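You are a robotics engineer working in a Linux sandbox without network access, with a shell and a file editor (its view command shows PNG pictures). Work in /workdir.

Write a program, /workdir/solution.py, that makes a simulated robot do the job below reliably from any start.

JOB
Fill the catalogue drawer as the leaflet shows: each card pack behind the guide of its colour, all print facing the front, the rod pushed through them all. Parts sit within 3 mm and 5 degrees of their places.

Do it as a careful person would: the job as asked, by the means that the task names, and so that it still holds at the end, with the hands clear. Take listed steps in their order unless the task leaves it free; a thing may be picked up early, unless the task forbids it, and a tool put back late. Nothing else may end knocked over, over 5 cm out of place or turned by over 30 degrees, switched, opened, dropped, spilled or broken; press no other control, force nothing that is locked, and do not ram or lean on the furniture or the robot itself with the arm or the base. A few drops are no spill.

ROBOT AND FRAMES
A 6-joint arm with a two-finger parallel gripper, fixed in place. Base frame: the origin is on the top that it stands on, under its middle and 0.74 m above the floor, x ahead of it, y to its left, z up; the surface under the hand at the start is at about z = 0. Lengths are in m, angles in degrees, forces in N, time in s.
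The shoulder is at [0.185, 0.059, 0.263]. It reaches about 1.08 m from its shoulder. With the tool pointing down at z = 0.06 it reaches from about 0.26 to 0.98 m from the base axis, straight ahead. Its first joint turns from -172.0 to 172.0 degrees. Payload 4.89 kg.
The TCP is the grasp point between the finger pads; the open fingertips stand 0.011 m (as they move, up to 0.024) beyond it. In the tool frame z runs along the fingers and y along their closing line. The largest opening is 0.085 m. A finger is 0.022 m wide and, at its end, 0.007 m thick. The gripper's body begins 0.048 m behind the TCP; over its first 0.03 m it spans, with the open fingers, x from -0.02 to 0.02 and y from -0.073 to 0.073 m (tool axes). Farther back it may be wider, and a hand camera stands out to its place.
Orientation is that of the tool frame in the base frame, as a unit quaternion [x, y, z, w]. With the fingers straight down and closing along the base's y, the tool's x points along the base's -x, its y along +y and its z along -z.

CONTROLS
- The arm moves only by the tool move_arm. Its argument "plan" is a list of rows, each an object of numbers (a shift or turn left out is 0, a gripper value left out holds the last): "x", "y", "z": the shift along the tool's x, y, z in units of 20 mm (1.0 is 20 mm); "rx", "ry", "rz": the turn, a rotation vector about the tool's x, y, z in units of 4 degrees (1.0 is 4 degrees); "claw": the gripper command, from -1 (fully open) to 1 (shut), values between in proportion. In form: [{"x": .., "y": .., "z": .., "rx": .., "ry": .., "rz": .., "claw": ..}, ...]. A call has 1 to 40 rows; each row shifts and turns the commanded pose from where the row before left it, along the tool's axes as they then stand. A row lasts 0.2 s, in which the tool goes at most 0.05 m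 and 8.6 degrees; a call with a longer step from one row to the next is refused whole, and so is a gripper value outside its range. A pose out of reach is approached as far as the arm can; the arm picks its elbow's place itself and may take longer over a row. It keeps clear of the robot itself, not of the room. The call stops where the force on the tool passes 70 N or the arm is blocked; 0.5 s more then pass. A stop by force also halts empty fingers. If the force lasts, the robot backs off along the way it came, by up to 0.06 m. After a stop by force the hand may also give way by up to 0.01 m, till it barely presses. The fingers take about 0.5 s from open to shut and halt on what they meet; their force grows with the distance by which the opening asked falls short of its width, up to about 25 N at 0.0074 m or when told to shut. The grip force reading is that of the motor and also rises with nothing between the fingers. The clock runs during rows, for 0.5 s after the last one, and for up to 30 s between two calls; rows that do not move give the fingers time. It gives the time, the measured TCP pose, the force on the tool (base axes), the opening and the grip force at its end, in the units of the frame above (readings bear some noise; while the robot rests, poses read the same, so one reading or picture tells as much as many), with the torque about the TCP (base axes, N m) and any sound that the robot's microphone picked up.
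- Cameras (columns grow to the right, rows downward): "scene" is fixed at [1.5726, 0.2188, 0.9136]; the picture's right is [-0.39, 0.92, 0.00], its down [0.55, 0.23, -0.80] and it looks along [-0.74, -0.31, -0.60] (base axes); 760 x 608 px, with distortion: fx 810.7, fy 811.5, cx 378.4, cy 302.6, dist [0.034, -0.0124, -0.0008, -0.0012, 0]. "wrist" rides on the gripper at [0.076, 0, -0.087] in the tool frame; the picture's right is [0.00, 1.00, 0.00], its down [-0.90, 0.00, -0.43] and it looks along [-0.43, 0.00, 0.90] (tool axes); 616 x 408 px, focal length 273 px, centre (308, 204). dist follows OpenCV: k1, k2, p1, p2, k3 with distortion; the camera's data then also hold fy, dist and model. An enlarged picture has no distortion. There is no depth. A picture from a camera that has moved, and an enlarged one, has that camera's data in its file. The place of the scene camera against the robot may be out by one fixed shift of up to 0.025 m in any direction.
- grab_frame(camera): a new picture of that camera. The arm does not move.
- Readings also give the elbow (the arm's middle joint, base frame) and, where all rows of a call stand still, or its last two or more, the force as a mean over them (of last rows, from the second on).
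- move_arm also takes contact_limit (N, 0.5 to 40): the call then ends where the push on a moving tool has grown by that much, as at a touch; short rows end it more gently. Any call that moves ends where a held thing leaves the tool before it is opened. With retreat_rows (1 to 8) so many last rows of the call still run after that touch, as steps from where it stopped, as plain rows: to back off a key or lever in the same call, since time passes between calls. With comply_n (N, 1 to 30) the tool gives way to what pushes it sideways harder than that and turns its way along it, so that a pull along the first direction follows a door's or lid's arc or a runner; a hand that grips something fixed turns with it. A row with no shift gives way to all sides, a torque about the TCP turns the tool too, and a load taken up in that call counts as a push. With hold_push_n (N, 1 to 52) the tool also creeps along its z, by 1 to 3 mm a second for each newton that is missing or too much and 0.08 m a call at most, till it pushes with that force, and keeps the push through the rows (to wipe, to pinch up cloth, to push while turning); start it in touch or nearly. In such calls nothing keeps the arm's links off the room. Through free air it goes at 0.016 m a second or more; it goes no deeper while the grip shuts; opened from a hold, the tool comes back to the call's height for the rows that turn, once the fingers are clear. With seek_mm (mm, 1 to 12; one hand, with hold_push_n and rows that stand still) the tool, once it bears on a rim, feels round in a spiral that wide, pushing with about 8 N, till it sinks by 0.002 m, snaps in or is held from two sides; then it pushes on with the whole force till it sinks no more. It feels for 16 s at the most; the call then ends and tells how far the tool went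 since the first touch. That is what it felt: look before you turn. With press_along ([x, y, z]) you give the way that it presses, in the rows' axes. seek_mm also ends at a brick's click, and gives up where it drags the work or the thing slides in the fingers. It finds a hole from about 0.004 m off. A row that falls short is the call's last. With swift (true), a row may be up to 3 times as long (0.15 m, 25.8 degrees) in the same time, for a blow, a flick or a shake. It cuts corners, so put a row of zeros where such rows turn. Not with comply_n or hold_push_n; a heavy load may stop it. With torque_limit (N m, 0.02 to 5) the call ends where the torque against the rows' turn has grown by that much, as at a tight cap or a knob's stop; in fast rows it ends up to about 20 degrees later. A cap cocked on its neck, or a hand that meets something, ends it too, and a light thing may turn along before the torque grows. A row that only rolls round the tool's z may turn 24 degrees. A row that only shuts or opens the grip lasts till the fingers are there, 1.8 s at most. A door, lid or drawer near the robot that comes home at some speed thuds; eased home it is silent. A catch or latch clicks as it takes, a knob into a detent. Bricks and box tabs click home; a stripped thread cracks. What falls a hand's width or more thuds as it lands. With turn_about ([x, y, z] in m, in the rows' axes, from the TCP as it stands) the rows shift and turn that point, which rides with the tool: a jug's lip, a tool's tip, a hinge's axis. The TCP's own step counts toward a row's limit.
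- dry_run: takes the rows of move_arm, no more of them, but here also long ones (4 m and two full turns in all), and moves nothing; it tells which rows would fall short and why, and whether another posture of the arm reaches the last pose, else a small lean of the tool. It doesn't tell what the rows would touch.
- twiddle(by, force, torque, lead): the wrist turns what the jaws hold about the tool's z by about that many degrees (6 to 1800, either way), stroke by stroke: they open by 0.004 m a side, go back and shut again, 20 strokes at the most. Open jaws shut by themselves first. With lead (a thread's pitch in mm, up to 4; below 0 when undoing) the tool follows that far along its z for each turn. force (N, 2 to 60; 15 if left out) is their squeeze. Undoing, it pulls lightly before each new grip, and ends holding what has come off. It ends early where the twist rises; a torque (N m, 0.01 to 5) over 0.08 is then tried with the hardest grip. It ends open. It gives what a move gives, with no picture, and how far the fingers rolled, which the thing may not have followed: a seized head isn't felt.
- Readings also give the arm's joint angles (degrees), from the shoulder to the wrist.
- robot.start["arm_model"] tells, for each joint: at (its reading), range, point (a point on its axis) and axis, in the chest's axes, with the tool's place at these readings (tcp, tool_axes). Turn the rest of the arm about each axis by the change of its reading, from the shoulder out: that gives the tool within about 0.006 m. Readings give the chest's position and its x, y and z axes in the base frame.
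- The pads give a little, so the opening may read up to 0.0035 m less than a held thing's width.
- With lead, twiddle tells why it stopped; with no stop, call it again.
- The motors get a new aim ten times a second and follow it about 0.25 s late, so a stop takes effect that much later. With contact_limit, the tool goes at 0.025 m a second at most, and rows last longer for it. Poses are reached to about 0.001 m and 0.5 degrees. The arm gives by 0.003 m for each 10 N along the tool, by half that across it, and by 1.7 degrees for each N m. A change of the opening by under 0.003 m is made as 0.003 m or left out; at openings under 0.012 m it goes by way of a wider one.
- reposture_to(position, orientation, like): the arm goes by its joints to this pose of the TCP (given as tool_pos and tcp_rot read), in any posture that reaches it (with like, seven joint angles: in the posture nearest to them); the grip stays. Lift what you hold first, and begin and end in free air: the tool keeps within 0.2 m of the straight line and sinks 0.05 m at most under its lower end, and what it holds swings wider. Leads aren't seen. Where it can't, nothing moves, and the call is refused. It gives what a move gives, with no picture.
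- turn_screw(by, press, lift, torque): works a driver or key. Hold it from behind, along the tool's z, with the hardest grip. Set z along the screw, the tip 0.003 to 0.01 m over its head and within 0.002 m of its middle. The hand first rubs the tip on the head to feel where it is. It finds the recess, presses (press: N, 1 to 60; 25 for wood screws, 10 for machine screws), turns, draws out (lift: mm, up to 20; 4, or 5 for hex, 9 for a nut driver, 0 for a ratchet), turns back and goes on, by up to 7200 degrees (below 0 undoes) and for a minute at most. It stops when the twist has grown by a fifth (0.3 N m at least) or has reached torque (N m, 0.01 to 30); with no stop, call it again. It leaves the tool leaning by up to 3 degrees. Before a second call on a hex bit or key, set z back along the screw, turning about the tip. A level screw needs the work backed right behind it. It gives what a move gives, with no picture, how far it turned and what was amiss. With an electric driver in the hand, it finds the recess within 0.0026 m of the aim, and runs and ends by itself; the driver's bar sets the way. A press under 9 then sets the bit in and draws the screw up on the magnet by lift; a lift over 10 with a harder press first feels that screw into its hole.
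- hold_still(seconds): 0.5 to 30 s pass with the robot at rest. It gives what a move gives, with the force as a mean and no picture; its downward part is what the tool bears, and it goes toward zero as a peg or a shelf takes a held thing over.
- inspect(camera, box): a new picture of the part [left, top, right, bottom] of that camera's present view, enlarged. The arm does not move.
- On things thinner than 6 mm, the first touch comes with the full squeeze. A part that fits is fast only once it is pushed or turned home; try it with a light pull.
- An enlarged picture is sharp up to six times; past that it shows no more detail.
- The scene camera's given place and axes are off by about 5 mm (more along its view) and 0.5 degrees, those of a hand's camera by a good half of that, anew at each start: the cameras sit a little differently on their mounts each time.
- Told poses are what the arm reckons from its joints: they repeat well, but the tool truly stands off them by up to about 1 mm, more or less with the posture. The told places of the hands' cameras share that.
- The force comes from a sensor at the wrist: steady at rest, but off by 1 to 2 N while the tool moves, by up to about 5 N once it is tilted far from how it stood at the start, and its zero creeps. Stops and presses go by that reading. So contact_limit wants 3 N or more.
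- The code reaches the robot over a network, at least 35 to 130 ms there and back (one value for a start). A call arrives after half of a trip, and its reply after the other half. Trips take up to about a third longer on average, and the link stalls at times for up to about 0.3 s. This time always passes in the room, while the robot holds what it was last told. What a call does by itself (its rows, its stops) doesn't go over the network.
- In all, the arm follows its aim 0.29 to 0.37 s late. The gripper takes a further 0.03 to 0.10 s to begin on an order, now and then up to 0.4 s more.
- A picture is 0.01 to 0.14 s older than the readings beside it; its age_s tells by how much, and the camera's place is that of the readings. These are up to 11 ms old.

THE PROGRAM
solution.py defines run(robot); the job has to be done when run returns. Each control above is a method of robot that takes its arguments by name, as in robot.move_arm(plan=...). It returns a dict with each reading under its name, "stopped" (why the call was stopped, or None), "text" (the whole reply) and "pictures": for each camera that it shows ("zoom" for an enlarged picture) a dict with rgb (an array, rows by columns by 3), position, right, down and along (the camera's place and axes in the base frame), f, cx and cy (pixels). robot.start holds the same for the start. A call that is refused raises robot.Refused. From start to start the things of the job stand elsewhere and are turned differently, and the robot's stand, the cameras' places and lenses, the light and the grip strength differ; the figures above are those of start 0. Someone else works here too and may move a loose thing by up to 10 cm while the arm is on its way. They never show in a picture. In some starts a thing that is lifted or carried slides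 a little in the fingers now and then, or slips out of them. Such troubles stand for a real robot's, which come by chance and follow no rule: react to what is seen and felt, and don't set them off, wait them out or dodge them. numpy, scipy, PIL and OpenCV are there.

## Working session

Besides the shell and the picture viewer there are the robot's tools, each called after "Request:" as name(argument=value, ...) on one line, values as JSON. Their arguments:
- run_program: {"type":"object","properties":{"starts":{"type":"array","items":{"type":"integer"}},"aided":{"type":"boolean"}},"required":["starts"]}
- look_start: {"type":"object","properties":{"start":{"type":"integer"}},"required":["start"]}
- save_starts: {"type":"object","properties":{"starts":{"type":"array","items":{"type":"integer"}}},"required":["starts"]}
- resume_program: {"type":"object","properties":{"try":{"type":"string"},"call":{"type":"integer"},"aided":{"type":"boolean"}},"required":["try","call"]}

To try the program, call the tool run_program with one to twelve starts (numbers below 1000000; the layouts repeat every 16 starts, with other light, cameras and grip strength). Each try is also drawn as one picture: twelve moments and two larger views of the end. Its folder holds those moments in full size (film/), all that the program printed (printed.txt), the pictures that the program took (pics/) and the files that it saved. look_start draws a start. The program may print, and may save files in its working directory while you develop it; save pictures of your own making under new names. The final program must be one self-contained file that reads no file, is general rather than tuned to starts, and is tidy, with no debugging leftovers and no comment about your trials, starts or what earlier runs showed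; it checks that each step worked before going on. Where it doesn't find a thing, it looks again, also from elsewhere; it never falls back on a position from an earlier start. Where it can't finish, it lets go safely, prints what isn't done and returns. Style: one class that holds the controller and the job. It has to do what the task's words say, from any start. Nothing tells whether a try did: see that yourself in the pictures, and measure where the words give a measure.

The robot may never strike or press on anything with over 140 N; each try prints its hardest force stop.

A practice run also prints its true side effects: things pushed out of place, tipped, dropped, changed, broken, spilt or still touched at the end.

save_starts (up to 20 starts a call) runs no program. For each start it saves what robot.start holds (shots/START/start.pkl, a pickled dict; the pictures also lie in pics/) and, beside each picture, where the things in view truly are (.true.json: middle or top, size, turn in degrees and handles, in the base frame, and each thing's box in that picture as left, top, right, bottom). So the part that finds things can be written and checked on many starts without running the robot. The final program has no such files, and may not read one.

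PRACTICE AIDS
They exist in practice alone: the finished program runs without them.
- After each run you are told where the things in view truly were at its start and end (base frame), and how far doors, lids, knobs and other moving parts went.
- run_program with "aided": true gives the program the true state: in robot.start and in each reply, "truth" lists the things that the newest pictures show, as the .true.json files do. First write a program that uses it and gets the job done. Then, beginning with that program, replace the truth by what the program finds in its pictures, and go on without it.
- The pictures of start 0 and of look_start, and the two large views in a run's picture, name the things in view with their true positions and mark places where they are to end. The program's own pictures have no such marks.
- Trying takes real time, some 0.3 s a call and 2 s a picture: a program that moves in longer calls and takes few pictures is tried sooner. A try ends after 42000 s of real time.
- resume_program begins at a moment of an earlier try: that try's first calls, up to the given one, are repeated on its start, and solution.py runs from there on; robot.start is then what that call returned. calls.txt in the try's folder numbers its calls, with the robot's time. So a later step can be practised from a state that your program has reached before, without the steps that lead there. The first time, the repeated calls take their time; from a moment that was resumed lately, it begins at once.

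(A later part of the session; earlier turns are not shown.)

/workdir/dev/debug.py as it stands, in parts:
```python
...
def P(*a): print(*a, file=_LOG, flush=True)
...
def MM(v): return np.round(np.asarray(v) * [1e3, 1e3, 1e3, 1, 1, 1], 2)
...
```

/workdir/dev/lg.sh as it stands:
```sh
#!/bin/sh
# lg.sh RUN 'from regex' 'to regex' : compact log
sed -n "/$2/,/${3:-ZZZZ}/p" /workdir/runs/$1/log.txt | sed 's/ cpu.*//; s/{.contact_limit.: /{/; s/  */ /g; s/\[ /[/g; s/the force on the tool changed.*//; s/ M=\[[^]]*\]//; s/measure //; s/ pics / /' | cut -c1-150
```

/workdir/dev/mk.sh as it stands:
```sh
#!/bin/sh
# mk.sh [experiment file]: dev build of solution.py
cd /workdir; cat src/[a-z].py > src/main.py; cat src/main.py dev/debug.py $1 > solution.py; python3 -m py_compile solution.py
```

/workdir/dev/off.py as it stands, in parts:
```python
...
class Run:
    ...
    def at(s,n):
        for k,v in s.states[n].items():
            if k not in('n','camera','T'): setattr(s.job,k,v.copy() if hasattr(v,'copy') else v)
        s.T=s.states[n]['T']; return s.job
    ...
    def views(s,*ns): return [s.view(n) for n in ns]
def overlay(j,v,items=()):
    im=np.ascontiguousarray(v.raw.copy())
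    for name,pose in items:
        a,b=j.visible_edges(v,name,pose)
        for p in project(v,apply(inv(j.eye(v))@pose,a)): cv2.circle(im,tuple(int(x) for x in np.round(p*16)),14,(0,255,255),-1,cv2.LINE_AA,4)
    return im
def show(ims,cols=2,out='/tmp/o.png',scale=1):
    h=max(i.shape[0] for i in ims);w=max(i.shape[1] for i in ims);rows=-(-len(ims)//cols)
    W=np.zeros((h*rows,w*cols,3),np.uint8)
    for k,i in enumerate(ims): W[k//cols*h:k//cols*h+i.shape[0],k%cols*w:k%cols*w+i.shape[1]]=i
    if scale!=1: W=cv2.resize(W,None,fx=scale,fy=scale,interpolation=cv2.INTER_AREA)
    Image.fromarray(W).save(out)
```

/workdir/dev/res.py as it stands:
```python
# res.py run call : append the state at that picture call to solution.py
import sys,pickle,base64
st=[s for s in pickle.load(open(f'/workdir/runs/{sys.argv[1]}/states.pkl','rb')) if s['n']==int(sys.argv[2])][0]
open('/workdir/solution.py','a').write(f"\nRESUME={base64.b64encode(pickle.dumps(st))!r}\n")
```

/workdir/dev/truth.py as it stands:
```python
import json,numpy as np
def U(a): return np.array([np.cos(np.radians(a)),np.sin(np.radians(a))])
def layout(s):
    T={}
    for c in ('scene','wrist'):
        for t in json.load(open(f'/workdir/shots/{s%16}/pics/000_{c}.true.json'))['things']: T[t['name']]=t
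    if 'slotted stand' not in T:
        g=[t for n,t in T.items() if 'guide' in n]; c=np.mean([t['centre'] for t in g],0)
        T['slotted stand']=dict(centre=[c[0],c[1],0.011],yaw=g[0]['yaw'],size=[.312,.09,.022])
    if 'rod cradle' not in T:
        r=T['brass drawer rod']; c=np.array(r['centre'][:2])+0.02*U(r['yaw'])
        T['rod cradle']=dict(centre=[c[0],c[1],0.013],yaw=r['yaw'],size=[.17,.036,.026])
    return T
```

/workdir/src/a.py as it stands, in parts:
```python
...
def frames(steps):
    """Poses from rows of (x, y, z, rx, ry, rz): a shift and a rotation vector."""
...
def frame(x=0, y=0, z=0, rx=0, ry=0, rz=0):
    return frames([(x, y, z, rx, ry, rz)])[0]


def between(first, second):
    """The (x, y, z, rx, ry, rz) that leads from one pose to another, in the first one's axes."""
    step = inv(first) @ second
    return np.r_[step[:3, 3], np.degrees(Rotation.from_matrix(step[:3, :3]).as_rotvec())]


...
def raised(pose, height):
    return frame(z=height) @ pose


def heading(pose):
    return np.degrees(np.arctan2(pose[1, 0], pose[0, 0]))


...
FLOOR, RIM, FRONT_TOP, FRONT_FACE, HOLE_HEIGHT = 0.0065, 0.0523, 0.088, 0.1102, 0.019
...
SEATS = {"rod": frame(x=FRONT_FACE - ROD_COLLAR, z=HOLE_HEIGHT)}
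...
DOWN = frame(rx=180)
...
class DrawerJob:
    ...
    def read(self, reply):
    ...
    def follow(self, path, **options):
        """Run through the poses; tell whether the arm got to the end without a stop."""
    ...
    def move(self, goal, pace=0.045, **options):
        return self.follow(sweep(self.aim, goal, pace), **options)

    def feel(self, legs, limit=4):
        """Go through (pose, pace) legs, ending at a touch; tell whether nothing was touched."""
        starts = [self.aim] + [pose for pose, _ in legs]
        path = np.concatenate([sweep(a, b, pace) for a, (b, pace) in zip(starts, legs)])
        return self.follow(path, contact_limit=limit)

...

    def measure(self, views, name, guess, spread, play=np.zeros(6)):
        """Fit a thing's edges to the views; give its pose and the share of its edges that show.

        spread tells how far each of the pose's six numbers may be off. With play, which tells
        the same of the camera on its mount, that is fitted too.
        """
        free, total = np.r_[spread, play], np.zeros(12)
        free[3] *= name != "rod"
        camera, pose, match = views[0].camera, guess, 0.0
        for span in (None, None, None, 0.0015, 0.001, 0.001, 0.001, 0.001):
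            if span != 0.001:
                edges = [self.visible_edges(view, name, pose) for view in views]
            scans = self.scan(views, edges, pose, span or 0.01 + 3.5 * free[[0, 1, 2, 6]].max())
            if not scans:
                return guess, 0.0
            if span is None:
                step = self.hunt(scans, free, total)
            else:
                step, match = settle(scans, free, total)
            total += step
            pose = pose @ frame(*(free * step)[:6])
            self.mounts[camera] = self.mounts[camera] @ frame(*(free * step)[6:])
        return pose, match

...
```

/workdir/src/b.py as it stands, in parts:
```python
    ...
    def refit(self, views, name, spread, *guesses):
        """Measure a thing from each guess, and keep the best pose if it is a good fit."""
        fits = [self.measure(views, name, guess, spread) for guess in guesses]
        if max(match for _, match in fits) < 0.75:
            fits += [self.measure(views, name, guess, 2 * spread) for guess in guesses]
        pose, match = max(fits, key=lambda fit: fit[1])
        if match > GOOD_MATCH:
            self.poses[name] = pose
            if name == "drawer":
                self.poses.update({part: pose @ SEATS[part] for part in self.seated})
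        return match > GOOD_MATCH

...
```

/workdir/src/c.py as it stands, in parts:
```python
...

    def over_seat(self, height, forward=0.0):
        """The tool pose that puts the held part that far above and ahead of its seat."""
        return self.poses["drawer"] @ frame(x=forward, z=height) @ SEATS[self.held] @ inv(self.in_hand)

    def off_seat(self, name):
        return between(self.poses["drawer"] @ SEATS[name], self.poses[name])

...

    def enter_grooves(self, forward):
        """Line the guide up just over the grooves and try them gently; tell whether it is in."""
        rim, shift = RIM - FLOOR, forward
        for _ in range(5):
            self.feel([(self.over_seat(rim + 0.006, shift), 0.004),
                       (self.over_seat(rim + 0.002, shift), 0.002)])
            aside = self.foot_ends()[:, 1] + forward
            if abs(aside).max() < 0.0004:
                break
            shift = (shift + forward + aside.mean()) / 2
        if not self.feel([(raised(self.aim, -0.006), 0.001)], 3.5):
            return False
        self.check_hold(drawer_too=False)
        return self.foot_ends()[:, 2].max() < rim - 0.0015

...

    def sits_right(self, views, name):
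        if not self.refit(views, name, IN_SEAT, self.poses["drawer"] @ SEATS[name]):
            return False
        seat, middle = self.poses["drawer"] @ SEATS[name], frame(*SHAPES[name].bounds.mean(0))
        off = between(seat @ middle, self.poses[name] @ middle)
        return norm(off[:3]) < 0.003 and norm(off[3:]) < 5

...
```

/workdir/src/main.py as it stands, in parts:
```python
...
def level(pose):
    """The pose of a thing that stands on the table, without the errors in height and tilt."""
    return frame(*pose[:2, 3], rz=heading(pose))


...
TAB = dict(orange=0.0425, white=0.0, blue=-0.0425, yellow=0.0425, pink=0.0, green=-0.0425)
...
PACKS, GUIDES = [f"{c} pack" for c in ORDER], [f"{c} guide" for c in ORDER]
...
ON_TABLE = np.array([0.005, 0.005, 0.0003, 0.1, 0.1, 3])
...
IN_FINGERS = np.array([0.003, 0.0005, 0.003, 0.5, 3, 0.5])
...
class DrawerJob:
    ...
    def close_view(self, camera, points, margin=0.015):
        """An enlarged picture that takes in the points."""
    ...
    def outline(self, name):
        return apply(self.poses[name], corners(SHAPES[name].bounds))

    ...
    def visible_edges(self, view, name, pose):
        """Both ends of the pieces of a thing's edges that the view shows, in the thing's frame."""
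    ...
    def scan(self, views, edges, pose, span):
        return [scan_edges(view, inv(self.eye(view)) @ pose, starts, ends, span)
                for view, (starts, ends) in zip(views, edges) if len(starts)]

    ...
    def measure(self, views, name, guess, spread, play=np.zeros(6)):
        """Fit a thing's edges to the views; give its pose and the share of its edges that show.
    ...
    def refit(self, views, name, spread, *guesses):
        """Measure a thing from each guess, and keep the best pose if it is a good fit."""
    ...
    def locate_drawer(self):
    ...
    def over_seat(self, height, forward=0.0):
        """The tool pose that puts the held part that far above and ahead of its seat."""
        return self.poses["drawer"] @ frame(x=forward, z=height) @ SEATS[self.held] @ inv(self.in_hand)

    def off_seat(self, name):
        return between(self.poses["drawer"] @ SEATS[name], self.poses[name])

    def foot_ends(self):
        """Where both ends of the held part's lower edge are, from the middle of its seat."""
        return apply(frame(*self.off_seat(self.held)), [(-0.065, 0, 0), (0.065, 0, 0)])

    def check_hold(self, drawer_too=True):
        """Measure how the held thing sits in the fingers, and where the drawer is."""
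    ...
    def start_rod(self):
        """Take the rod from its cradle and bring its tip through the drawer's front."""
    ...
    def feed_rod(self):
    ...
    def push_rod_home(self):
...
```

```bash
cd /workdir && dev/lg.sh 014_start25 '#88 ' 'SITS' | grep -E "HOLD|feel|enter_gr|^!" | grep -v "^<" | cut -c1-120 | tail -22; python3 -c "
import sys; sys.path.insert(0,'dev')
from truth import *
print(layout(9)['orange guide board'])"
cat > /tmp/t5.py <<'E'
import sys,time; sys.path.insert(0,'/workdir/dev')
from off import *
r=Run('014_start25'); j=r.at(64); vs=r.views(64,65,66)
j.refit([vs[0],vs[2]],'drawer',ON_TABLE/2,level(j.poses['drawer'])); j.refit(vs[:2],j.held,IN_FINGERS,j.poses[j.held])
it=[(n,j.poses[n]) for n in ('drawer',j.held)]
show([overlay(j,v,it) for v in vs]+[vs[1].raw],2)
E
python3 /tmp/t5.py; grep -c "enter_grooves \[" runs/014_start25/log.txt
```

```text
HOLD orange guide tool in part [43.29 -0.21 -105.26 -0.4 0.04 -0.26] vs seat [0.33 -0.34 51.5 -0.05 0.07 0.04]
> enter_grooves [-0.001] (after call 91)
 feel True vs seat [-0.49 0.81 47.3 -0.05 0.07 0.04]
 feel False vs seat [-0.32 1.05 46.03 0.02 -0.02 0.04]
HOLD orange guide tool in part [43.15 0.06 -104.95 -0.43 0.09 -0.22] vs seat [-0.32 1.09 51.83 -0.07 0.1 0.07]
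> enter_grooves [0.001] (after call 97)
 feel True vs seat [0.29 -0.74 48.13 -0.07 0.1 0.07]
 feel False vs seat [0.62 -0.83 46.37 0.01 0.01 0.08]
! lower_guide: RuntimeError("the orange guide doesn't go into its grooves")
! file_part: RuntimeError("the orange guide doesn't go into its grooves")
HOLD orange guide tool in part [43.05 0.06 -104.95 -0.25 0.12 -0.32] vs seat [-0.15 -0.25 120.13 -0.16 0.06 -0.02]
 feel True vs seat [0.03 -0.23 51.5 -0.23 0.15 -0.02]
HOLD orange guide tool in part [43.13 -0.05 -105.39 -0.04 -0.14 -0.14] vs seat [0.42 -0.82 50.86 -0.41 -0.12 0.17]
> enter_grooves [0] (after call 109)
 feel True vs seat [0.31 0.55 47.55 0.08 0.01 -0.31]
 feel True vs seat [0.41 0.53 47.85 0.08 0.01 -0.31]
 feel True vs seat [0.41 0.53 47.55 0.08 0.01 -0.31]
 feel True vs seat [0.66 -0.78 47.95 0.08 0.01 0.17]
 feel True vs seat [0.29 0.09 47.65 0.08 0.01 0.17]
 feel True vs seat [0.62 0.24 41.35 0.08 0.01 0.17]
HOLD orange guide tool in part [43.23 -0.05 -105.33 -0.44 0. -0.16] vs seat [0.26 0.98 41.52 0.48 0.15 0.15]
 feel True vs seat [0.13 0.17 0.56 0.06 -0.06 0.07]
{'name': 'orange guide board', 'centre': [0.231, -0.427, 0.053], 'size': [0.134, 0.003, 0.096], 'yaw': -179.0, 'tilt': 0, 'foot_top_z': [0.005, 0.101], 'box': [258, 0, 273, 46]}
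18
```

View /tmp/o.png

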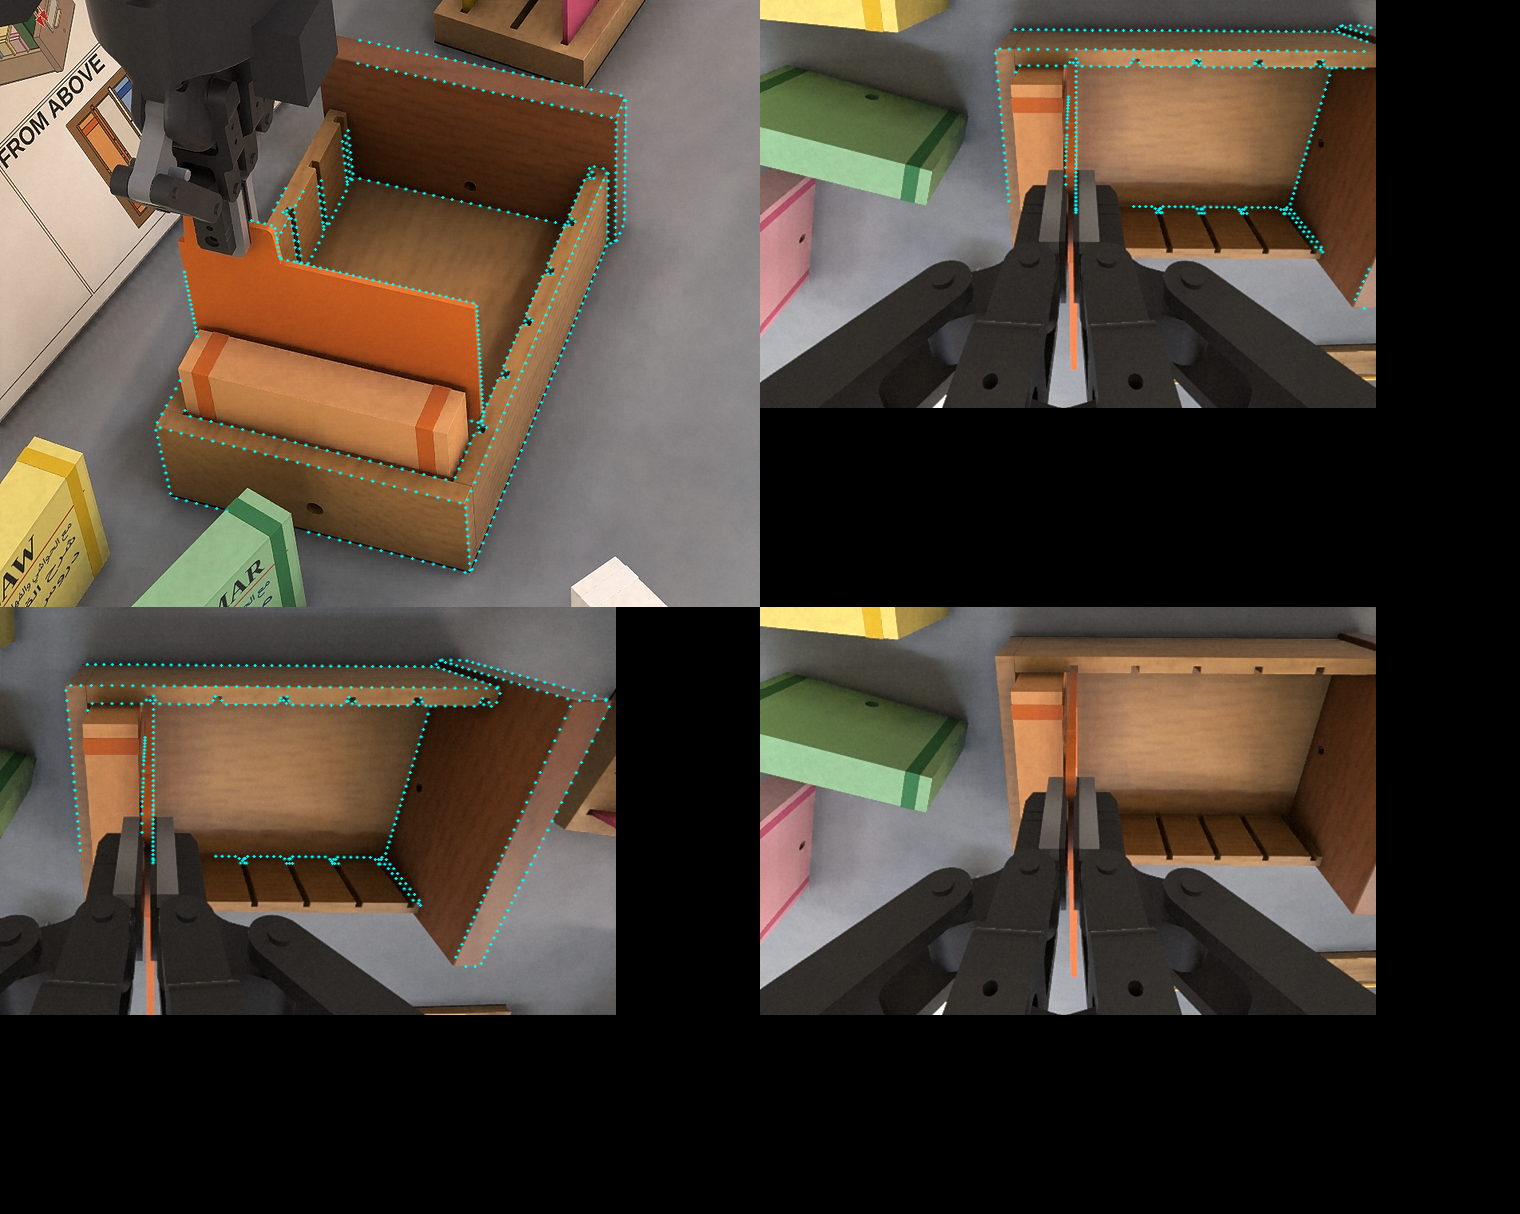

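```bash
cd /workdir && cat > /tmp/t5.py <<'E'
import sys,time; sys.path.insert(0,'/workdir/dev')
from off import *
import re
r=Run('014_start25')
def resid(j,v,name,pose):
    a,b=j.visible_edges(v,name,pose); sc=j.scan([v],[(a,b)],pose,0.0025)[0]
    best=sc.pieces,(sc.clarity/(1+(2*sc.places/sc.steps[0])**2)).argmax(1); off=sc.places[best]; ok=sc.clarity[best]>.6
    ax=abs(b-a).argmax(1); out=[]
    for z in (0,.076,.096):
        m=ok&(ax==0)&(abs(a[:,2]-z)<1e-4); out.append(np.median(off[m]/sc.slopes[m,2])*1e3 if m.sum()>3 else np.nan)
    t=TAB[name.split()[0]]
    for x in (-.067,.067,t-.021,t+.021):
        m=ok&(ax==2)&(abs(a[:,0]-x)<1e-4); out.append(np.median(off[m]/sc.slopes[m,0])*1e3 if m.sum()>3 else np.nan)
    return np.array(out)
for l in open(r.d+'/log.txt'):
    m=re.match(r'measure (\w+ guide) pics \[(\d+), (\d+)\]',l)
    if m and r.states[int(m[2])]['held'] and r.states[int(m[2])]['tool'][2,3]>0.2:
        j=r.at(int(m[2])); vs=r.views(int(m[2]),int(m[3])); p,_=j.measure(vs,m[1],j.poses[m[1]],IN_FINGERS)
        print(m[1],resid(j,vs[0],m[1],p))
j=r.at(48); vs=r.views(43,45)
for n in GUIDES:
    print(n,[resid(j,v,n,j.poses[n]) for v in vs])
E
python3 /tmp/t5.py; grep -B4 -A1 "SITS green guide" runs/014_start25/log.txt | cut -c1-200; grep "measure .* pack" runs/014_start25/log.txt | head -5
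```

```text
orange guide [ 0.11 -0.14   nan -0.02  0.14  0.28   nan]
orange guide [ 0.11 -0.12 -0.06 -0.05  0.16  0.17   nan]
white guide [-0.15  0.22   nan  0.   -0.02 -0.05   nan]
blue guide [ 0.06 -0.06 -0.09 -0.05  0.06  0.33   nan]
yellow guide [-0.15  0.15   nan  0.03 -0.05  0.03   nan]
pink guide [-0.1   0.16   nan -0.01 -0.01  0.16   nan]
green guide [-0.03  0.02  0.08  0.08 -0.06  0.49   nan]
orange guide [array([  nan,  0.02,  0.19,  0.35, -0.04, -0.69, -0.31]), array([  nan,  0.5 , -0.07,   nan, -0.03, -0.37,  0.04])]
white guide [array([  nan,  0.04,  0.23, -0.07,  0.1 ,   nan, -0.31]), array([  nan,  0.17,  0.08,   nan,  0.12, -0.07,  0.27])]
blue guide [array([  nan,  0.18,  0.1 , -0.27, -0.24,  0.03, -0.15]), array([  nan,  0.07,  0.06,  0.4 , -0.6 ,  0.97,  0.3 ])]
yellow guide [array([  nan,  0.07,   nan,  0.77, -0.4 ,   nan, -0.64]), array([  nan,  0.27,  0.  ,  0.5 ,   nan, -0.41, -0.18])]
pink guide [array([ nan, 0.06, 0.18, 0.04, 0.03, 0.71, 0.36]), array([  nan,  0.1 ,  0.09,   nan, -0.07,  0.6 , -0.1 ])]
green guide [array([  nan,  0.03,  0.1 , -0.01, -0.74,  0.82, -0.02]), array([  nan,  0.38,  0.02,  0.27, -0.17,  0.23,  0.63])]
  #391 t=592 move 1  p=[ 411.6 -352.6  113.8] w=6.0 F=[-0.4, 1.3, -0.6] M=[-0.18, -0.04, 0.0]  
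  #392 t=594 move 5  p=[ 411.4 -352.2  138.6] w=6.0 F=[-0.1, 1.6, -1.1] M=[-0.22, 0.0, -0.02]  
  #393 t=596 move 5  p=[ 411.3 -352.2  200.3] w=6.0 F=[0.5, 1.3, -0.6] M=[-0.17, 0.09, 0.0]  
measure green guide pics [394, 395] match 0.94 moved [ 0.84  0.08 -2.96 -0.26 -0.05 -0.09] ERR [-0.2 -0.2 -2.5] yaw 0.1 tilt 0 cpu 0.1
SITS green guide False [ 0.79  0.3  -2.96 -0.26 -0.05 -0.09]
! file_part: RuntimeError("the green guide doesn't sit in its place")
measure orange pack pics [22, 24] match 0.98 moved [-1.98 -0.49 -0.14  0.01 -0.02 -1.98] ERR [-0.3  0.7 -0.6] yaw -180.0 tilt 0 cpu 0.2
measure orange pack pics [27] match 0.97 moved [ 0.24 -0.02  0.19  0.    0.01 -0.  ] ERR [-0.5  0.7 -0.4] yaw 0.0 tilt 0 cpu 0.1
measure orange pack pics [33, 34] match 0.92 moved [ 0.26  0.01  0.   -0.09 -0.08  0.05] ERR [-0.4 -0.1  0.6] yaw 0.4 tilt 0 cpu 0.1
measure orange pack pics [40, 41] match 0.96 moved [ 0.76  0.21 -0.05 -0.07  0.03  0.13] ERR [-0.2  0.5 -0.1] yaw 0.3 tilt 0 cpu 0.1
measure white pack pics [125, 127] match 0.97 moved [-4.32 -0.46  0.23 -0.02 -0.    1.28] ERR [ 0.3  0.  -0.3] yaw 0.5 tilt 0 cpu 0.2
```

```bash
cd /workdir && python3 - <<'E'
a=open('src/a.py').read()
a=a.replace("def measure(self, views, name, guess, spread, play=np.zeros(6)):","def measure(self, views, name, guess, spread, play=np.zeros(6), hunts=3):")
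a=a.replace("for span in (None, None, None, 0.0015, 0.001, 0.001, 0.001, 0.001):","for span in [None] * hunts + [0.0015] + [0.001] * 4:")
open('src/a.py','w').write(a)
b=open('src/b.py').read()
b=b.replace("""        fits = [self.measure(views, name, guess, spread) for guess in guesses]
""","""        nearby, match = self.measure(views, name, guesses[0], spread, hunts=0)
        fits = [(nearby, 1.04 * match)] + [self.measure(views, name, guess, spread) for guess in guesses]
""")
open('src/b.py','w').write(b)
E
cat > dev/x4.py <<'E'
def experiment(job):
    rim=RIM-FLOOR; above=rim+0.006; rng=np.random.default_rng(1)
    job.check_hold()
    for off in [(0,0,0),(0,0,0),(0,.8,0),(0,-.8,0),(1,0,0),(-1,0,0),(0,0,.6),(0,0,-.6),(0,1.5,0),(0,-1.5,0),(0,0,1),(0,0,-1),(0,0,0),(0,0,0)]:
        seat=job.poses['drawer']@SEATS[job.held]@frame(off[0]/1e3,off[1]/1e3,rz=off[2])
        job.feel([(seat@frame(z=rim+.002)@inv(job.in_hand),.002)])
        b=np.arange(39)
        w=np.c_[0.0009*np.sin(b*0.45),0.0012*np.sin(b*1.1),np.linspace(rim+0.001,rim-0.0035,39),0*b,0*b,0.5*np.sin(b*0.7)]
        ok=job.follow(seat@frames(w)@inv(job.in_hand),contact_limit=7)
        st=job.robot.last['stopped']; F=job.force
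        ok2=ok and job.feel([(job.over_seat(rim-.009),.002)],5)
        job.check_hold()
        P('TRY',off,ok,ok2,(st or '')[:18],F,'foot',job.foot_ends()[:,2]*1e3-rim*1e3,'hand',MM(between(DOWN,inv(job.in_hand))),'drawer',job.poses['drawer'][:2,3]*1e3,round(heading(job.poses['drawer']),2))
        job.move(raised(job.aim,above-job.foot_ends()[:,2].min()),0.005)
        job.check_hold()
E
dev/mk.sh dev/x4.py; python3 dev/res.py 014_start25 60
```

```text
(no output)
```

Request:
resume_program(try="014_start25", call=60)

```text
start 25: the program ran to its end; ended at 308 s after 142 calls; force stops 0; side effects: cd guide5 is still touched; picture: runs/015_start25/film.png
truly, at the start (base frame, m): catalogue drawer middle [0.504, -0.377, 0.044], turned -171.0 degrees; green card pack middle [0.721, -0.361, 0.038], turned 172.0 degrees; green guide board middle [0.071, -0.43, 0.053], turned -179.0 degrees; pink card pack middle [0.795, -0.24, 0.038], turned 80.0 degrees; pink guide board middle [0.23, -0.397, 0.053], turned -179.0 degrees; yellow card pack middle [0.736, -0.444, 0.038], turned -176.0 degrees; yellow guide board middle [0.232, -0.457, 0.053], turned -179.0 degrees; blue card pack middle [0.886, -0.491, 0.038], turned -145.0 degrees; blue guide board middle [0.071, -0.4, 0.053], turned -179.0 degrees; white card pack middle [0.656, -0.156, 0.038], turned 66.0 degrees; white guide board middle [0.072, -0.46, 0.053], turned -179.0 degrees; orange card pack middle [0.902, -0.301, 0.038], turned -175.0 degrees; orange guide board middle [0.231, -0.427, 0.053], turned -179.0 degrees; brass drawer rod middle [0.318, -0.146, 0.022], turned -168.0 degrees; rod cradle middle [0.299, -0.15, 0.013], turned -168.0 degrees
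truly, at the end (base frame, m): catalogue drawer middle [0.504, -0.377, 0.044], turned -171.0 degrees; green card pack middle [0.721, -0.361, 0.038], turned 172.0 degrees; green guide board middle [0.071, -0.43, 0.053], turned -179.0 degrees; pink card pack middle [0.795, -0.24, 0.038], turned 80.0 degrees; pink guide board middle [0.23, -0.397, 0.053], turned -179.0 degrees; yellow card pack middle [0.736, -0.444, 0.038], turned -176.0 degrees; yellow guide board middle [0.232, -0.457, 0.053], turned -179.0 degrees; blue card pack middle [0.886, -0.491, 0.038], turned -145.0 degrees; blue guide board middle [0.071, -0.4, 0.053], turned -179.0 degrees; white card pack middle [0.656, -0.156, 0.038], turned 66.0 degrees; white guide board middle [0.072, -0.46, 0.053], turned -179.0 degrees; orange card pack middle [0.597, -0.363, 0.044], turned -81.0 degrees; orange guide board middle [0.58, -0.365, 0.106], turned -81.0 degrees; brass drawer rod middle [0.318, -0.146, 0.022], turned -168.0 degrees; leaflet middle [0.55, -0.618, 0.133], turned 179.0 degrees; rod cradle middle [0.299, -0.15, 0.013], turned -168.0 degrees
clock 307.1 calls 140 pics 87
```

```bash
cd /workdir && grep TRY runs/015*/log.txt | sed 's/  */ /g'
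```

```text
TRY (0, 0, 0) True True [ 0.3 0.3 -0.6] foot [-8.95 -8.86] hand [ 43.29 -0.3 -105.77 -0.45 -0.06 -0.18] drawer [ 504.35 -376.6 ] -170.82
TRY (0, 0, 0) True False [ 1.3 -3. 2.1] foot [-2.45 -2.56] hand [ 43.32 -0.28 -105.51 -0.42 0.03 -0.22] drawer [ 504.42 -376.51] -170.79
TRY (0, 0.8, 0) True True [ 0.4 1.1 -0.4] foot [-9.28 -8.8 ] hand [ 43.18 -0.19 -105.75 -0.58 -0.22 -0. ] drawer [ 504.33 -376.72] -170.77
TRY (0, -0.8, 0) True True [ 0.3 -0.2 2.5] foot [ 1.48 -6.42] hand [ 42.34 -0.19 -105.24 -0.31 2.89 -0.19] drawer [ 504.34 -376.69] -170.78
TRY (1, 0, 0) True True [ 0.9 0.6 -0.4] foot [-9.04 -8.65] hand [ 42.17 -0.01 -105.21 -0.41 2.52 0.01] drawer [ 504.44 -376.51] -170.79
TRY (-1, 0, 0) True True [ 0.6 -0.4 1.8] foot [ 1.29 -7.68] hand [ 41.18 0.14 -104.6 -0.34 5.98 -0.18] drawer [ 504.48 -376.44] -170.8
TRY (0, 0, 0.6) True False [ 1.9 -3.7 3.8] foot [-2.95 -2.12] hand [ 41.17 0.18 -104.6 -0.13 5.96 -0.03] drawer [ 504.53 -376.36] -170.79
TRY (0, 0, -0.6) True True [ 0.4 0.9 -0.8] foot [-9.34 -9.17] hand [ 41.14 0.33 -104.38 -0.36 5.89 -0.08] drawer [ 504.49 -376.42] -170.77
TRY (0, 1.5, 0) False False stopped in row 22: [-0.1 1.1 2.4] foot [0.72 0.59] hand [ 41.41 0.01 -104.57 -0.3 6.14 -0.28] drawer [ 504.51 -376.44] -170.77
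TRY (0, -1.5, 0) False False stopped in row 21: [ 0.3 0.5 -0.1] foot [0.26 0.43] hand [ 41.11 -0.06 -104.36 -0.28 5.84 -0.02] drawer [ 504.56 -376.46] -170.76
TRY (0, 0, 1) True True [ 0.1 0.2 -0.8] foot [-8.53 -8.79] hand [ 41.26 -0. -104.37 -0.38 5.7 -0.12] drawer [ 504.54 -376.53] -170.73
TRY (0, 0, -1) False False stopped in row 32: [-0.3 0.8 -0.3] foot [0.76 0.38] hand [ 41.18 0.11 -104.48 -0.32 5.98 -0.24] drawer [ 504.5 -376.39] -170.8
TRY (0, 0, 0) True True [ 0.2 1.4 -1.3] foot [-9.71 -9.5 ] hand [ 41.37 0.16 -104.6 -0.37 5.91 -0.15] drawer [ 504.48 -376.45] -170.77
TRY (0, 0, 0) True True [-0.6 0.8 -0.2] foot [-9.56 -9.21] hand [ 41.21 -0.17 -104.72 -0.38 5.76 -0.06] drawer [ 504.28 -376.67] -170.77
```

```bash
cd /workdir && cat > dev/x5.py <<'E'
def experiment(job):
    rim=RIM-FLOOR; above=rim+0.006
    job.check_hold()
    seat=job.poses['drawer']@SEATS[job.held]
    job.feel([(seat@frame(z=rim+.002)@inv(job.in_hand),.002)])
    b=np.arange(39)
    w=np.c_[0.0009*np.sin(b*0.45),0.0012*np.sin(b*1.1),np.linspace(rim+0.001,rim-0.0035,39),0*b,0*b,0.5*np.sin(b*0.7)]
    ok=job.follow(seat@frames(w)@inv(job.in_hand),contact_limit=7)
    ok2=ok and job.feel([(job.over_seat(rim-.009),.002)],7)
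    P('TRY',ok,ok2)
    for ax in (0,1):
        for d in (0,.5,1,1.5,2,2.5,1,0,-.5,-1,-1.5,-2,-2.5,-1,0):
            s=np.zeros(3); s[ax]=d/1e3; s[2]=rim-.009
            job.move(seat@frame(*s)@inv(job.in_hand)); job.read(job.robot.hold_still(seconds=0.5))
            P('TRY',ax,d,MM(job.off_seat(job.held))[[0,1,5]],seat[:3,:3].T@job.force)
        job.check_hold(); P('TRY',job.poses['drawer'][:2,3]*1e3,round(heading(job.poses['drawer']),2),MM(between(DOWN,inv(job.in_hand))))
E
dev/mk.sh dev/x5.py; python3 dev/res.py 014_start25 60
```

```text
(no output)
```

Request:
resume_program(try="014_start25", call=60)

```text
start 25: the program ran to its end; ended at 191 s after 74 calls; force stops 0; side effects: cd guide5 is still touched; picture: runs/016_start25/film.png
truly, at the start (base frame, m): catalogue drawer middle [0.504, -0.377, 0.044], turned -171.0 degrees; green card pack middle [0.721, -0.361, 0.038], turned 172.0 degrees; green guide board middle [0.071, -0.43, 0.053], turned -179.0 degrees; pink card pack middle [0.795, -0.24, 0.038], turned 80.0 degrees; pink guide board middle [0.23, -0.397, 0.053], turned -179.0 degrees; yellow card pack middle [0.736, -0.444, 0.038], turned -176.0 degrees; yellow guide board middle [0.232, -0.457, 0.053], turned -179.0 degrees; blue card pack middle [0.886, -0.491, 0.038], turned -145.0 degrees; blue guide board middle [0.071, -0.4, 0.053], turned -179.0 degrees; white card pack middle [0.656, -0.156, 0.038], turned 66.0 degrees; white guide board middle [0.072, -0.46, 0.053], turned -179.0 degrees; orange card pack middle [0.902, -0.301, 0.038], turned -175.0 degrees; orange guide board middle [0.231, -0.427, 0.053], turned -179.0 degrees; brass drawer rod middle [0.318, -0.146, 0.022], turned -168.0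 degrees; rod cradle middle [0.299, -0.15, 0.013], turned -168.0 degrees
truly, at the end (base frame, m): catalogue drawer middle [0.504, -0.377, 0.044], turned -171.0 degrees; green card pack middle [0.721, -0.361, 0.038], turned 172.0 degrees; green guide board middle [0.071, -0.43, 0.053], turned -179.0 degrees; pink card pack middle [0.795, -0.24, 0.038], turned 80.0 degrees; pink guide board middle [0.23, -0.397, 0.053], turned -179.0 degrees; yellow card pack middle [0.736, -0.444, 0.038], turned -176.0 degrees; yellow guide board middle [0.232, -0.457, 0.053], turned -179.0 degrees; blue card pack middle [0.886, -0.491, 0.038], turned -145.0 degrees; blue guide board middle [0.071, -0.4, 0.053], turned -179.0 degrees; white card pack middle [0.656, -0.156, 0.038], turned 66.0 degrees; white guide board middle [0.072, -0.46, 0.053], turned -179.0 degrees; orange card pack middle [0.597, -0.363, 0.044], turned -81.0 degrees; orange guide board middle [0.58, -0.365, 0.091], turned -81.0 degrees; brass drawer rod middle [0.318, -0.146, 0.022], turned -168.0 degrees; leaflet middle [0.55, -0.618, 0.133], turned 179.0 degrees; rod cradle middle [0.299, -0.15, 0.013], turned -168.0 degrees
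clock 191.0 calls 72 pics 9
```

```bash
cd /workdir && grep TRY runs/016*/log.txt | sed 's/  */ /g; s/TRY //'
```

```text
True True
0 0 [ 0.65 0.15 -0.18] [-1.02 -0.04 -0.4 ]
0 0.5 [ 0.65 0.15 -0.18] [-0.67 0.21 -0.7 ]
0 1 [ 0.83 0.58 -0.18] [-2.29 0.27 -0.4 ]
0 1.5 [ 0.83 0.58 -0.18] [-2.63 0.02 -0.6 ]
0 2 [ 0.93 0.5 -0.18] [-4.39 0.41 0.2 ]
0 2.5 [ 1.07 0.34 -0.18] [-4.03 0.14 0.5 ]
0 1 [ 1.09 0.12 -0.18] [-3.01 0.18 -0. ]
0 0 [ 0.76 -0.25 -0.18] [-0.67 0.21 -0.4 ]
0 -0.5 [ 0.76 -0.25 -0.18] [-0.99 0.16 -0.4 ]
0 -1 [-0.26 -0.08 0.4 ] [-1.02 0.57 -0.5 ]
0 -1.5 [-0.26 -0.08 0.4 ] [-1.29 0.82 -0.5 ]
0 -2 [-0.74 -0.15 0.4 ] [ 0.69 0.5 -0.2 ]
0 -2.5 [-0.65 -0.39 0.15] [1.92 1.21 0.1 ]
0 -1 [-0.83 -0.16 0.23] [-1.37 0.32 -0.1 ]
0 0 [0.17 0.39 0.23] [-0.79 0.13 0.1 ]
[ 504.45 -376.65] -170.82 [ 43.18 -0.31 -105.21 -0.44 0.1 -0.09]
1 0 [-0.22 0.68 0.23] [-0.66 0.31 -0. ]
1 0.5 [0.05 0.17 0.23] [-1.02 0.57 0. ]
1 1 [-0.26 0.63 0.23] [-0.79 -0.48 -0.5 ]
1 1.5 [-0.26 0.63 0.23] [-0.9 0.05 -0.3 ]
1 2 [-0.58 1.82 -0.25] [-0.8 -0.58 -0.7 ]
1 2.5 [ 0. 2.5 -0.25] [-0.72 -0.69 -1. ]
1 1 [ 0.38 1.47 -0.25] [-0.89 -0.46 -0.8 ]
1 0 [-0.52 0.29 -0.25] [-1.3 0.11 -0.4 ]
1 -0.5 [-0.36 0.13 0.14] [-1.2 0.7 -0.6]
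1 -1 [ 0.04 -0.76 0.07] [-1.24 0.5 -0. ]
1 -1.5 [ 0.12 -1.34 -0.02] [-1.78 1.5 -0.6 ]
1 -2 [ 0.12 -1.34 -0.02] [-1.63 1.18 -0.1 ]
1 -2.5 [-0.06 -1.98 -0.09] [-0.44 2.3 0. ]
1 -1 [-0.48 -1.42 -0.02] [-1.09 1.39 -0.6 ]
1 0 [ 0.09 -0.46 0.07] [-1.35 0.42 -0.6 ]
[ 504.5 -376.6] -170.81 [ 43.28 -0.05 -105.39 -0.55 -0.06 -0.13]
```

```bash
cd /workdir && cat > dev/x4.py <<'E'
def experiment(job):
    rim=RIM-FLOOR; above=rim+0.006; rng=np.random.default_rng(1)
    job.check_hold()
    for off in [(0,0,0),(0,0,0),(0,.8,0),(0,-.8,0),(1,0,0),(-1,0,0),(0,0,.6),(0,0,-.6),(0,1.5,0),(0,-1.5,0),(0,0,1),(0,0,-1),(0,0,0),(0,0,0),(0,0,0),(0,0,0)]:
        seat=job.poses['drawer']@SEATS[job.held]@frame(off[0]/1e3,off[1]/1e3,rz=off[2])
        job.feel([(seat@frame(z=rim+.003)@inv(job.in_hand),.002)])
        b=np.arange(39); fade=np.clip((38-b)/8,0,1)
        w=np.c_[0.001*np.sin(b*0.5)*fade,0.0023*np.sin(b*1.1)*fade,np.interp(b,[0,30,38],[rim+0.0015,rim-0.002,rim-.005]),0*b,0*b,0.7*np.sin(b*0.75)*fade]
        ok=job.follow(seat@frames(w)@inv(job.in_hand),contact_limit=9)
        st=job.robot.last['stopped']; F=job.force
        job.check_hold()
        P('TRY',off,ok,(st or '')[:18],F,'foot',job.foot_ends()[:,2]*1e3-rim*1e3,'hand',MM(between(DOWN,inv(job.in_hand)))[[0,2,4]],'drawer',job.poses['drawer'][:2,3]*1e3,round(heading(job.poses['drawer']),2))
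        job.move(raised(job.aim,above-job.foot_ends()[:,2].min()),0.005)
        job.check_hold()
E
dev/mk.sh dev/x4.py; python3 dev/res.py 014_start25 60
```

```text
(no output)
```

Request:
resume_program(try="014_start25", call=60)

```text
start 25: the program ran to its end; ended at 321 s after 149 calls; force stops 0; side effects: cd guide5 is still touched; picture: runs/017_start25/film.png
truly, at the start (base frame, m): catalogue drawer middle [0.504, -0.377, 0.044], turned -171.0 degrees; green card pack middle [0.721, -0.361, 0.038], turned 172.0 degrees; green guide board middle [0.071, -0.43, 0.053], turned -179.0 degrees; pink card pack middle [0.795, -0.24, 0.038], turned 80.0 degrees; pink guide board middle [0.23, -0.397, 0.053], turned -179.0 degrees; yellow card pack middle [0.736, -0.444, 0.038], turned -176.0 degrees; yellow guide board middle [0.232, -0.457, 0.053], turned -179.0 degrees; blue card pack middle [0.886, -0.491, 0.038], turned -145.0 degrees; blue guide board middle [0.071, -0.4, 0.053], turned -179.0 degrees; white card pack middle [0.656, -0.156, 0.038], turned 66.0 degrees; white guide board middle [0.072, -0.46, 0.053], turned -179.0 degrees; orange card pack middle [0.902, -0.301, 0.038], turned -175.0 degrees; orange guide board middle [0.231, -0.427, 0.053], turned -179.0 degrees; brass drawer rod middle [0.318, -0.146, 0.022], turned -168.0 degrees; rod cradle middle [0.299, -0.15, 0.013], turned -168.0 degrees
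truly, at the end (base frame, m): catalogue drawer middle [0.504, -0.376, 0.044], turned -171.0 degrees; green card pack middle [0.721, -0.361, 0.038], turned 172.0 degrees; green guide board middle [0.071, -0.43, 0.053], turned -179.0 degrees; pink card pack middle [0.795, -0.24, 0.038], turned 80.0 degrees; pink guide board middle [0.23, -0.397, 0.053], turned -179.0 degrees; yellow card pack middle [0.736, -0.444, 0.038], turned -176.0 degrees; yellow guide board middle [0.232, -0.457, 0.053], turned -179.0 degrees; blue card pack middle [0.886, -0.491, 0.038], turned -145.0 degrees; blue guide board middle [0.071, -0.4, 0.053], turned -179.0 degrees; white card pack middle [0.656, -0.156, 0.038], turned 66.0 degrees; white guide board middle [0.072, -0.46, 0.053], turned -179.0 degrees; orange card pack middle [0.597, -0.362, 0.044], turned -81.0 degrees; orange guide board middle [0.58, -0.364, 0.108], turned -80.0 degrees; brass drawer rod middle [0.318, -0.146, 0.022], turned -168.0 degrees; leaflet middle [0.55, -0.618, 0.133], turned 179.0 degrees; rod cradle middle [0.299, -0.15, 0.013], turned -168.0 degrees
clock 320.8 calls 147 pics 99
```

```bash
cd /workdir && grep TRY runs/017*/log.txt | sed 's/  */ /g; s/TRY //'
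```

```text
(0, 0, 0) True [ 0. -1.3 5.8] foot [-3.05 -2.81] hand [ 43.2 -105.48 -0.25] drawer [ 504.56 -376.48] -170.82
(0, 0, 0) True [-0.5 -2.1 3.6] foot [-1.63 -1.84] hand [ 43.23 -105.32 -0.02] drawer [ 504.43 -376.63] -170.8
(0, 0.8, 0) True [ 0. 0.6 -0.1] foot [-4.74 -4.15] hand [ 43.12 -105.8 -0.27] drawer [ 504.42 -376.6 ] -170.78
(0, -0.8, 0) True [ 0.8 -2.5 3.3] foot [-2.24 -2.11] hand [ 43.17 -105.93 -0.15] drawer [ 504.36 -376.58] -170.81
(1, 0, 0) True [-0.8 -2.9 3.5] foot [-2.74 -2.77] hand [ 43.22 -105.75 -0.21] drawer [ 504.47 -376.49] -170.78
(-1, 0, 0) True [-0.1 0.2 0.6] foot [-4.22 -4.46] hand [ 43.4 -105.81 -0.32] drawer [ 504.52 -376.47] -170.77
(0, 0, 0.6) True [-0.6 0.8 0.3] foot [-4.72 -4.18] hand [ 43.36 -105.74 -0.37] drawer [ 504.44 -376.57] -170.75
(0, 0, -0.6) True [ 1.1 -2.1 4.3] foot [-1.52 -1.51] hand [ 43.27 -106.09 -0.37] drawer [ 504.46 -376.45] -170.75
(0, 1.5, 0) True [-0.2 0.3 0. ] foot [-3.56 -4.45] hand [ 43.52 -105.6 -0.09] drawer [ 504.49 -376.41] -170.77
(0, -1.5, 0) False stopped in row 39: [0.3 1.3 0.3] foot [0.11 0.66] hand [ 43.54 -105.26 -0.24] drawer [ 504.66 -376.33] -170.75
(0, 0, 1) True [ 0.6 -4.9 5.6] foot [-1.62 -0.84] hand [ 43.61 -105.09 -0.69] drawer [ 504.39 -376.45] -170.72
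(0, 0, -1) True [-0.1 0.5 0.1] foot [-4.65 -4.95] hand [ 43.58 -105.52 -0.74] drawer [ 504.53 -376.08] -170.65
(0, 0, 0) True [-0.1 1.1 -0.5] foot [-6.64 -8.05] hand [ 43.21 -109.32 0.11] drawer [ 504.62 -376.04] -170.67
(0, 0, 0) True [0.2 1.4 2.3] foot [-3.51 -3.35] hand [ 43.02 -109.32 0.01] drawer [ 504.49 -376.19] -170.65
(0, 0, 0) True [0.2 0.2 1. ] foot [-2.94 -3.62] hand [ 43.29 -109.37 0.2 ] drawer [ 504.48 -376.18] -170.65
(0, 0, 0) True [0.4 0.7 2. ] foot [-3.29 -3.2 ] hand [ 43.2 -109.23 0.19] drawer [ 504.57 -376.15] -170.65
```

```bash
cd /workdir && python3 - <<'E'
c=open('src/c.py').read()
i=c.index("    def over_seat("); k=c.index("    def off_seat(")
c=c[:i]+'''    def over_seat(self, height, forward=0.0, aside=0.0, turn=0.0):
        """The tool pose that puts the held part that far above, ahead of and beside its seat."""
        seat = self.poses["drawer"] @ SEATS[self.held]
        return seat @ frame(aside, -forward, height, rz=turn) @ inv(self.in_hand)

'''+c[k:]
i=c.index("    def enter_grooves("); k=c.index("    def sits_right(")
c=c[:i]+'''    def enter_grooves(self, aside):
        """Ease the guide past the rim with a wiggle that dies away; tell whether it is in."""
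        rim, beats = RIM - FLOOR, np.arange(39)
        heights = np.interp(beats, [0, 30, 38], [rim + 0.0015, rim - 0.002, rim - 0.005])
        swings = np.sin(np.outer(beats, [1.1, 0.5, 0.75])) * np.minimum((38 - beats) / 8, 1)[:, None]
        wiggle = swings * [0.0023, 0.001, 0.7] + [0, aside, 0]
        self.feel([(self.over_seat(rim + 0.003), 0.002)])
        self.follow([self.over_seat(z, *rest) for z, rest in zip(heights, wiggle)], contact_limit=9)
        self.check_hold(drawer_too=False)
        return self.foot_ends()[:, 2].max() < rim - 0.001

    def lower_guide(self):
        above = RIM - FLOOR + 0.006
        if not self.feel([(self.over_seat(0.09, 0.001), 0.008), (self.over_seat(above), 0.005)]):
            raise RuntimeError(f"the {self.held} met something on its way down")
        # The end that is farther from the fingers jams when it rubs, so keep off its side.
        aside = 0.012 * inv(self.in_hand)[0, 3]
        for _ in range(5):
            self.check_hold()
            if self.enter_grooves(aside):
                for more in np.sign(aside) * np.array([0, 0.0008, -0.0008]):
                    self.feel([(self.over_seat(z, 0, aside + more), pace) for z, pace in (
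                        (self.foot_ends()[:, 2].mean(), 0.001), (0.006, 0.003), (0.0005, 0.002))], 7)
                    if self.foot_ends()[:, 2].max() < 0.005:
                        return
            self.move(raised(self.aim, above - self.foot_ends()[:, 2].min()), 0.005)
        raise RuntimeError(f"the {self.held} doesn't go into its grooves")

'''+c[k:]
open('src/c.py','w').write(c)
E
cat > dev/x6.py <<'E'
def experiment(job):
    vs=[job.close_view(c,job.outline('drawer')) for c in ('wrist','scene')]
    job.sits_right(vs,'green guide'); job.seated.append('green guide')
    job.start_rod(); job.feed_rod(); job.push_rod_home()
    views=job.locate_drawer()
    print([name for name in SEATS if not job.sits_right(views, name)])
E
dev/mk.sh dev/x6.py; python3 dev/res.py 014_start25 395
```

```text
(no output)
```

Request:
resume_program(try="014_start25", call=395, aided=true)

```text
start 25: the program ran to its end; ended at 719 s after 62 calls; force stops 0; side effects: cd rod is still touched; picture: runs/018_start25/film.png
truly, at the start (base frame, m): catalogue drawer middle [0.504, -0.377, 0.044], turned -171.0 degrees; green card pack middle [0.721, -0.361, 0.038], turned 172.0 degrees; green guide board middle [0.071, -0.43, 0.053], turned -179.0 degrees; pink card pack middle [0.795, -0.24, 0.038], turned 80.0 degrees; pink guide board middle [0.23, -0.397, 0.053], turned -179.0 degrees; yellow card pack middle [0.736, -0.444, 0.038], turned -176.0 degrees; yellow guide board middle [0.232, -0.457, 0.053], turned -179.0 degrees; blue card pack middle [0.886, -0.491, 0.038], turned -145.0 degrees; blue guide board middle [0.071, -0.4, 0.053], turned -179.0 degrees; white card pack middle [0.656, -0.156, 0.038], turned 66.0 degrees; white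 guide board middle [0.072, -0.46, 0.053], turned -179.0 degrees; orange card pack middle [0.902, -0.301, 0.038], turned -175.0 degrees; orange guide board middle [0.231, -0.427, 0.053], turned -179.0 degrees; brass drawer rod middle [0.318, -0.146, 0.022], turned -168.0 degrees; rod cradle middle [0.299, -0.15, 0.013], turned -168.0 degrees
truly, at the end (base frame, m): catalogue drawer middle [0.496, -0.354, 0.044], turned 178.0 degrees; green card pack middle [0.424, -0.353, 0.044], turned -91.0 degrees; green guide board middle [0.407, -0.352, 0.054], turned -92.0 degrees; pink card pack middle [0.458, -0.353, 0.044], turned -91.0 degrees; pink guide board middle [0.44, -0.353, 0.054], turned -92.0 degrees; yellow card pack middle [0.491, -0.353, 0.044], turned -92.0 degrees; yellow guide board middle [0.473, -0.354, 0.054], turned -92.0 degrees; blue card pack middle [0.523, -0.356, 0.044], turned -91.0 degrees; blue guide board middle [0.506, -0.355, 0.054], turned -92.0 degrees; white card pack middle [0.556, -0.356, 0.044], turned -92.0 degrees; white guide board middle [0.54, -0.355, 0.054], turned -92.0 degrees; orange card pack middle [0.59, -0.357, 0.044], turned -91.0 degrees; orange guide board middle [0.573, -0.356, 0.054], turned -92.0 degrees; brass drawer rod middle [0.424, -0.351, 0.018], turned 179.0 degrees; slotted stand middle [0.151, -0.428, 0.011], turned -179.0 degrees; rod cradle middle [0.299, -0.15, 0.013], turned -168.0 degrees
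1088, in stroke
    raise RuntimeError("the rod met something")
RuntimeError: the rod met something

clock 719.2 calls 60 pics 19
```

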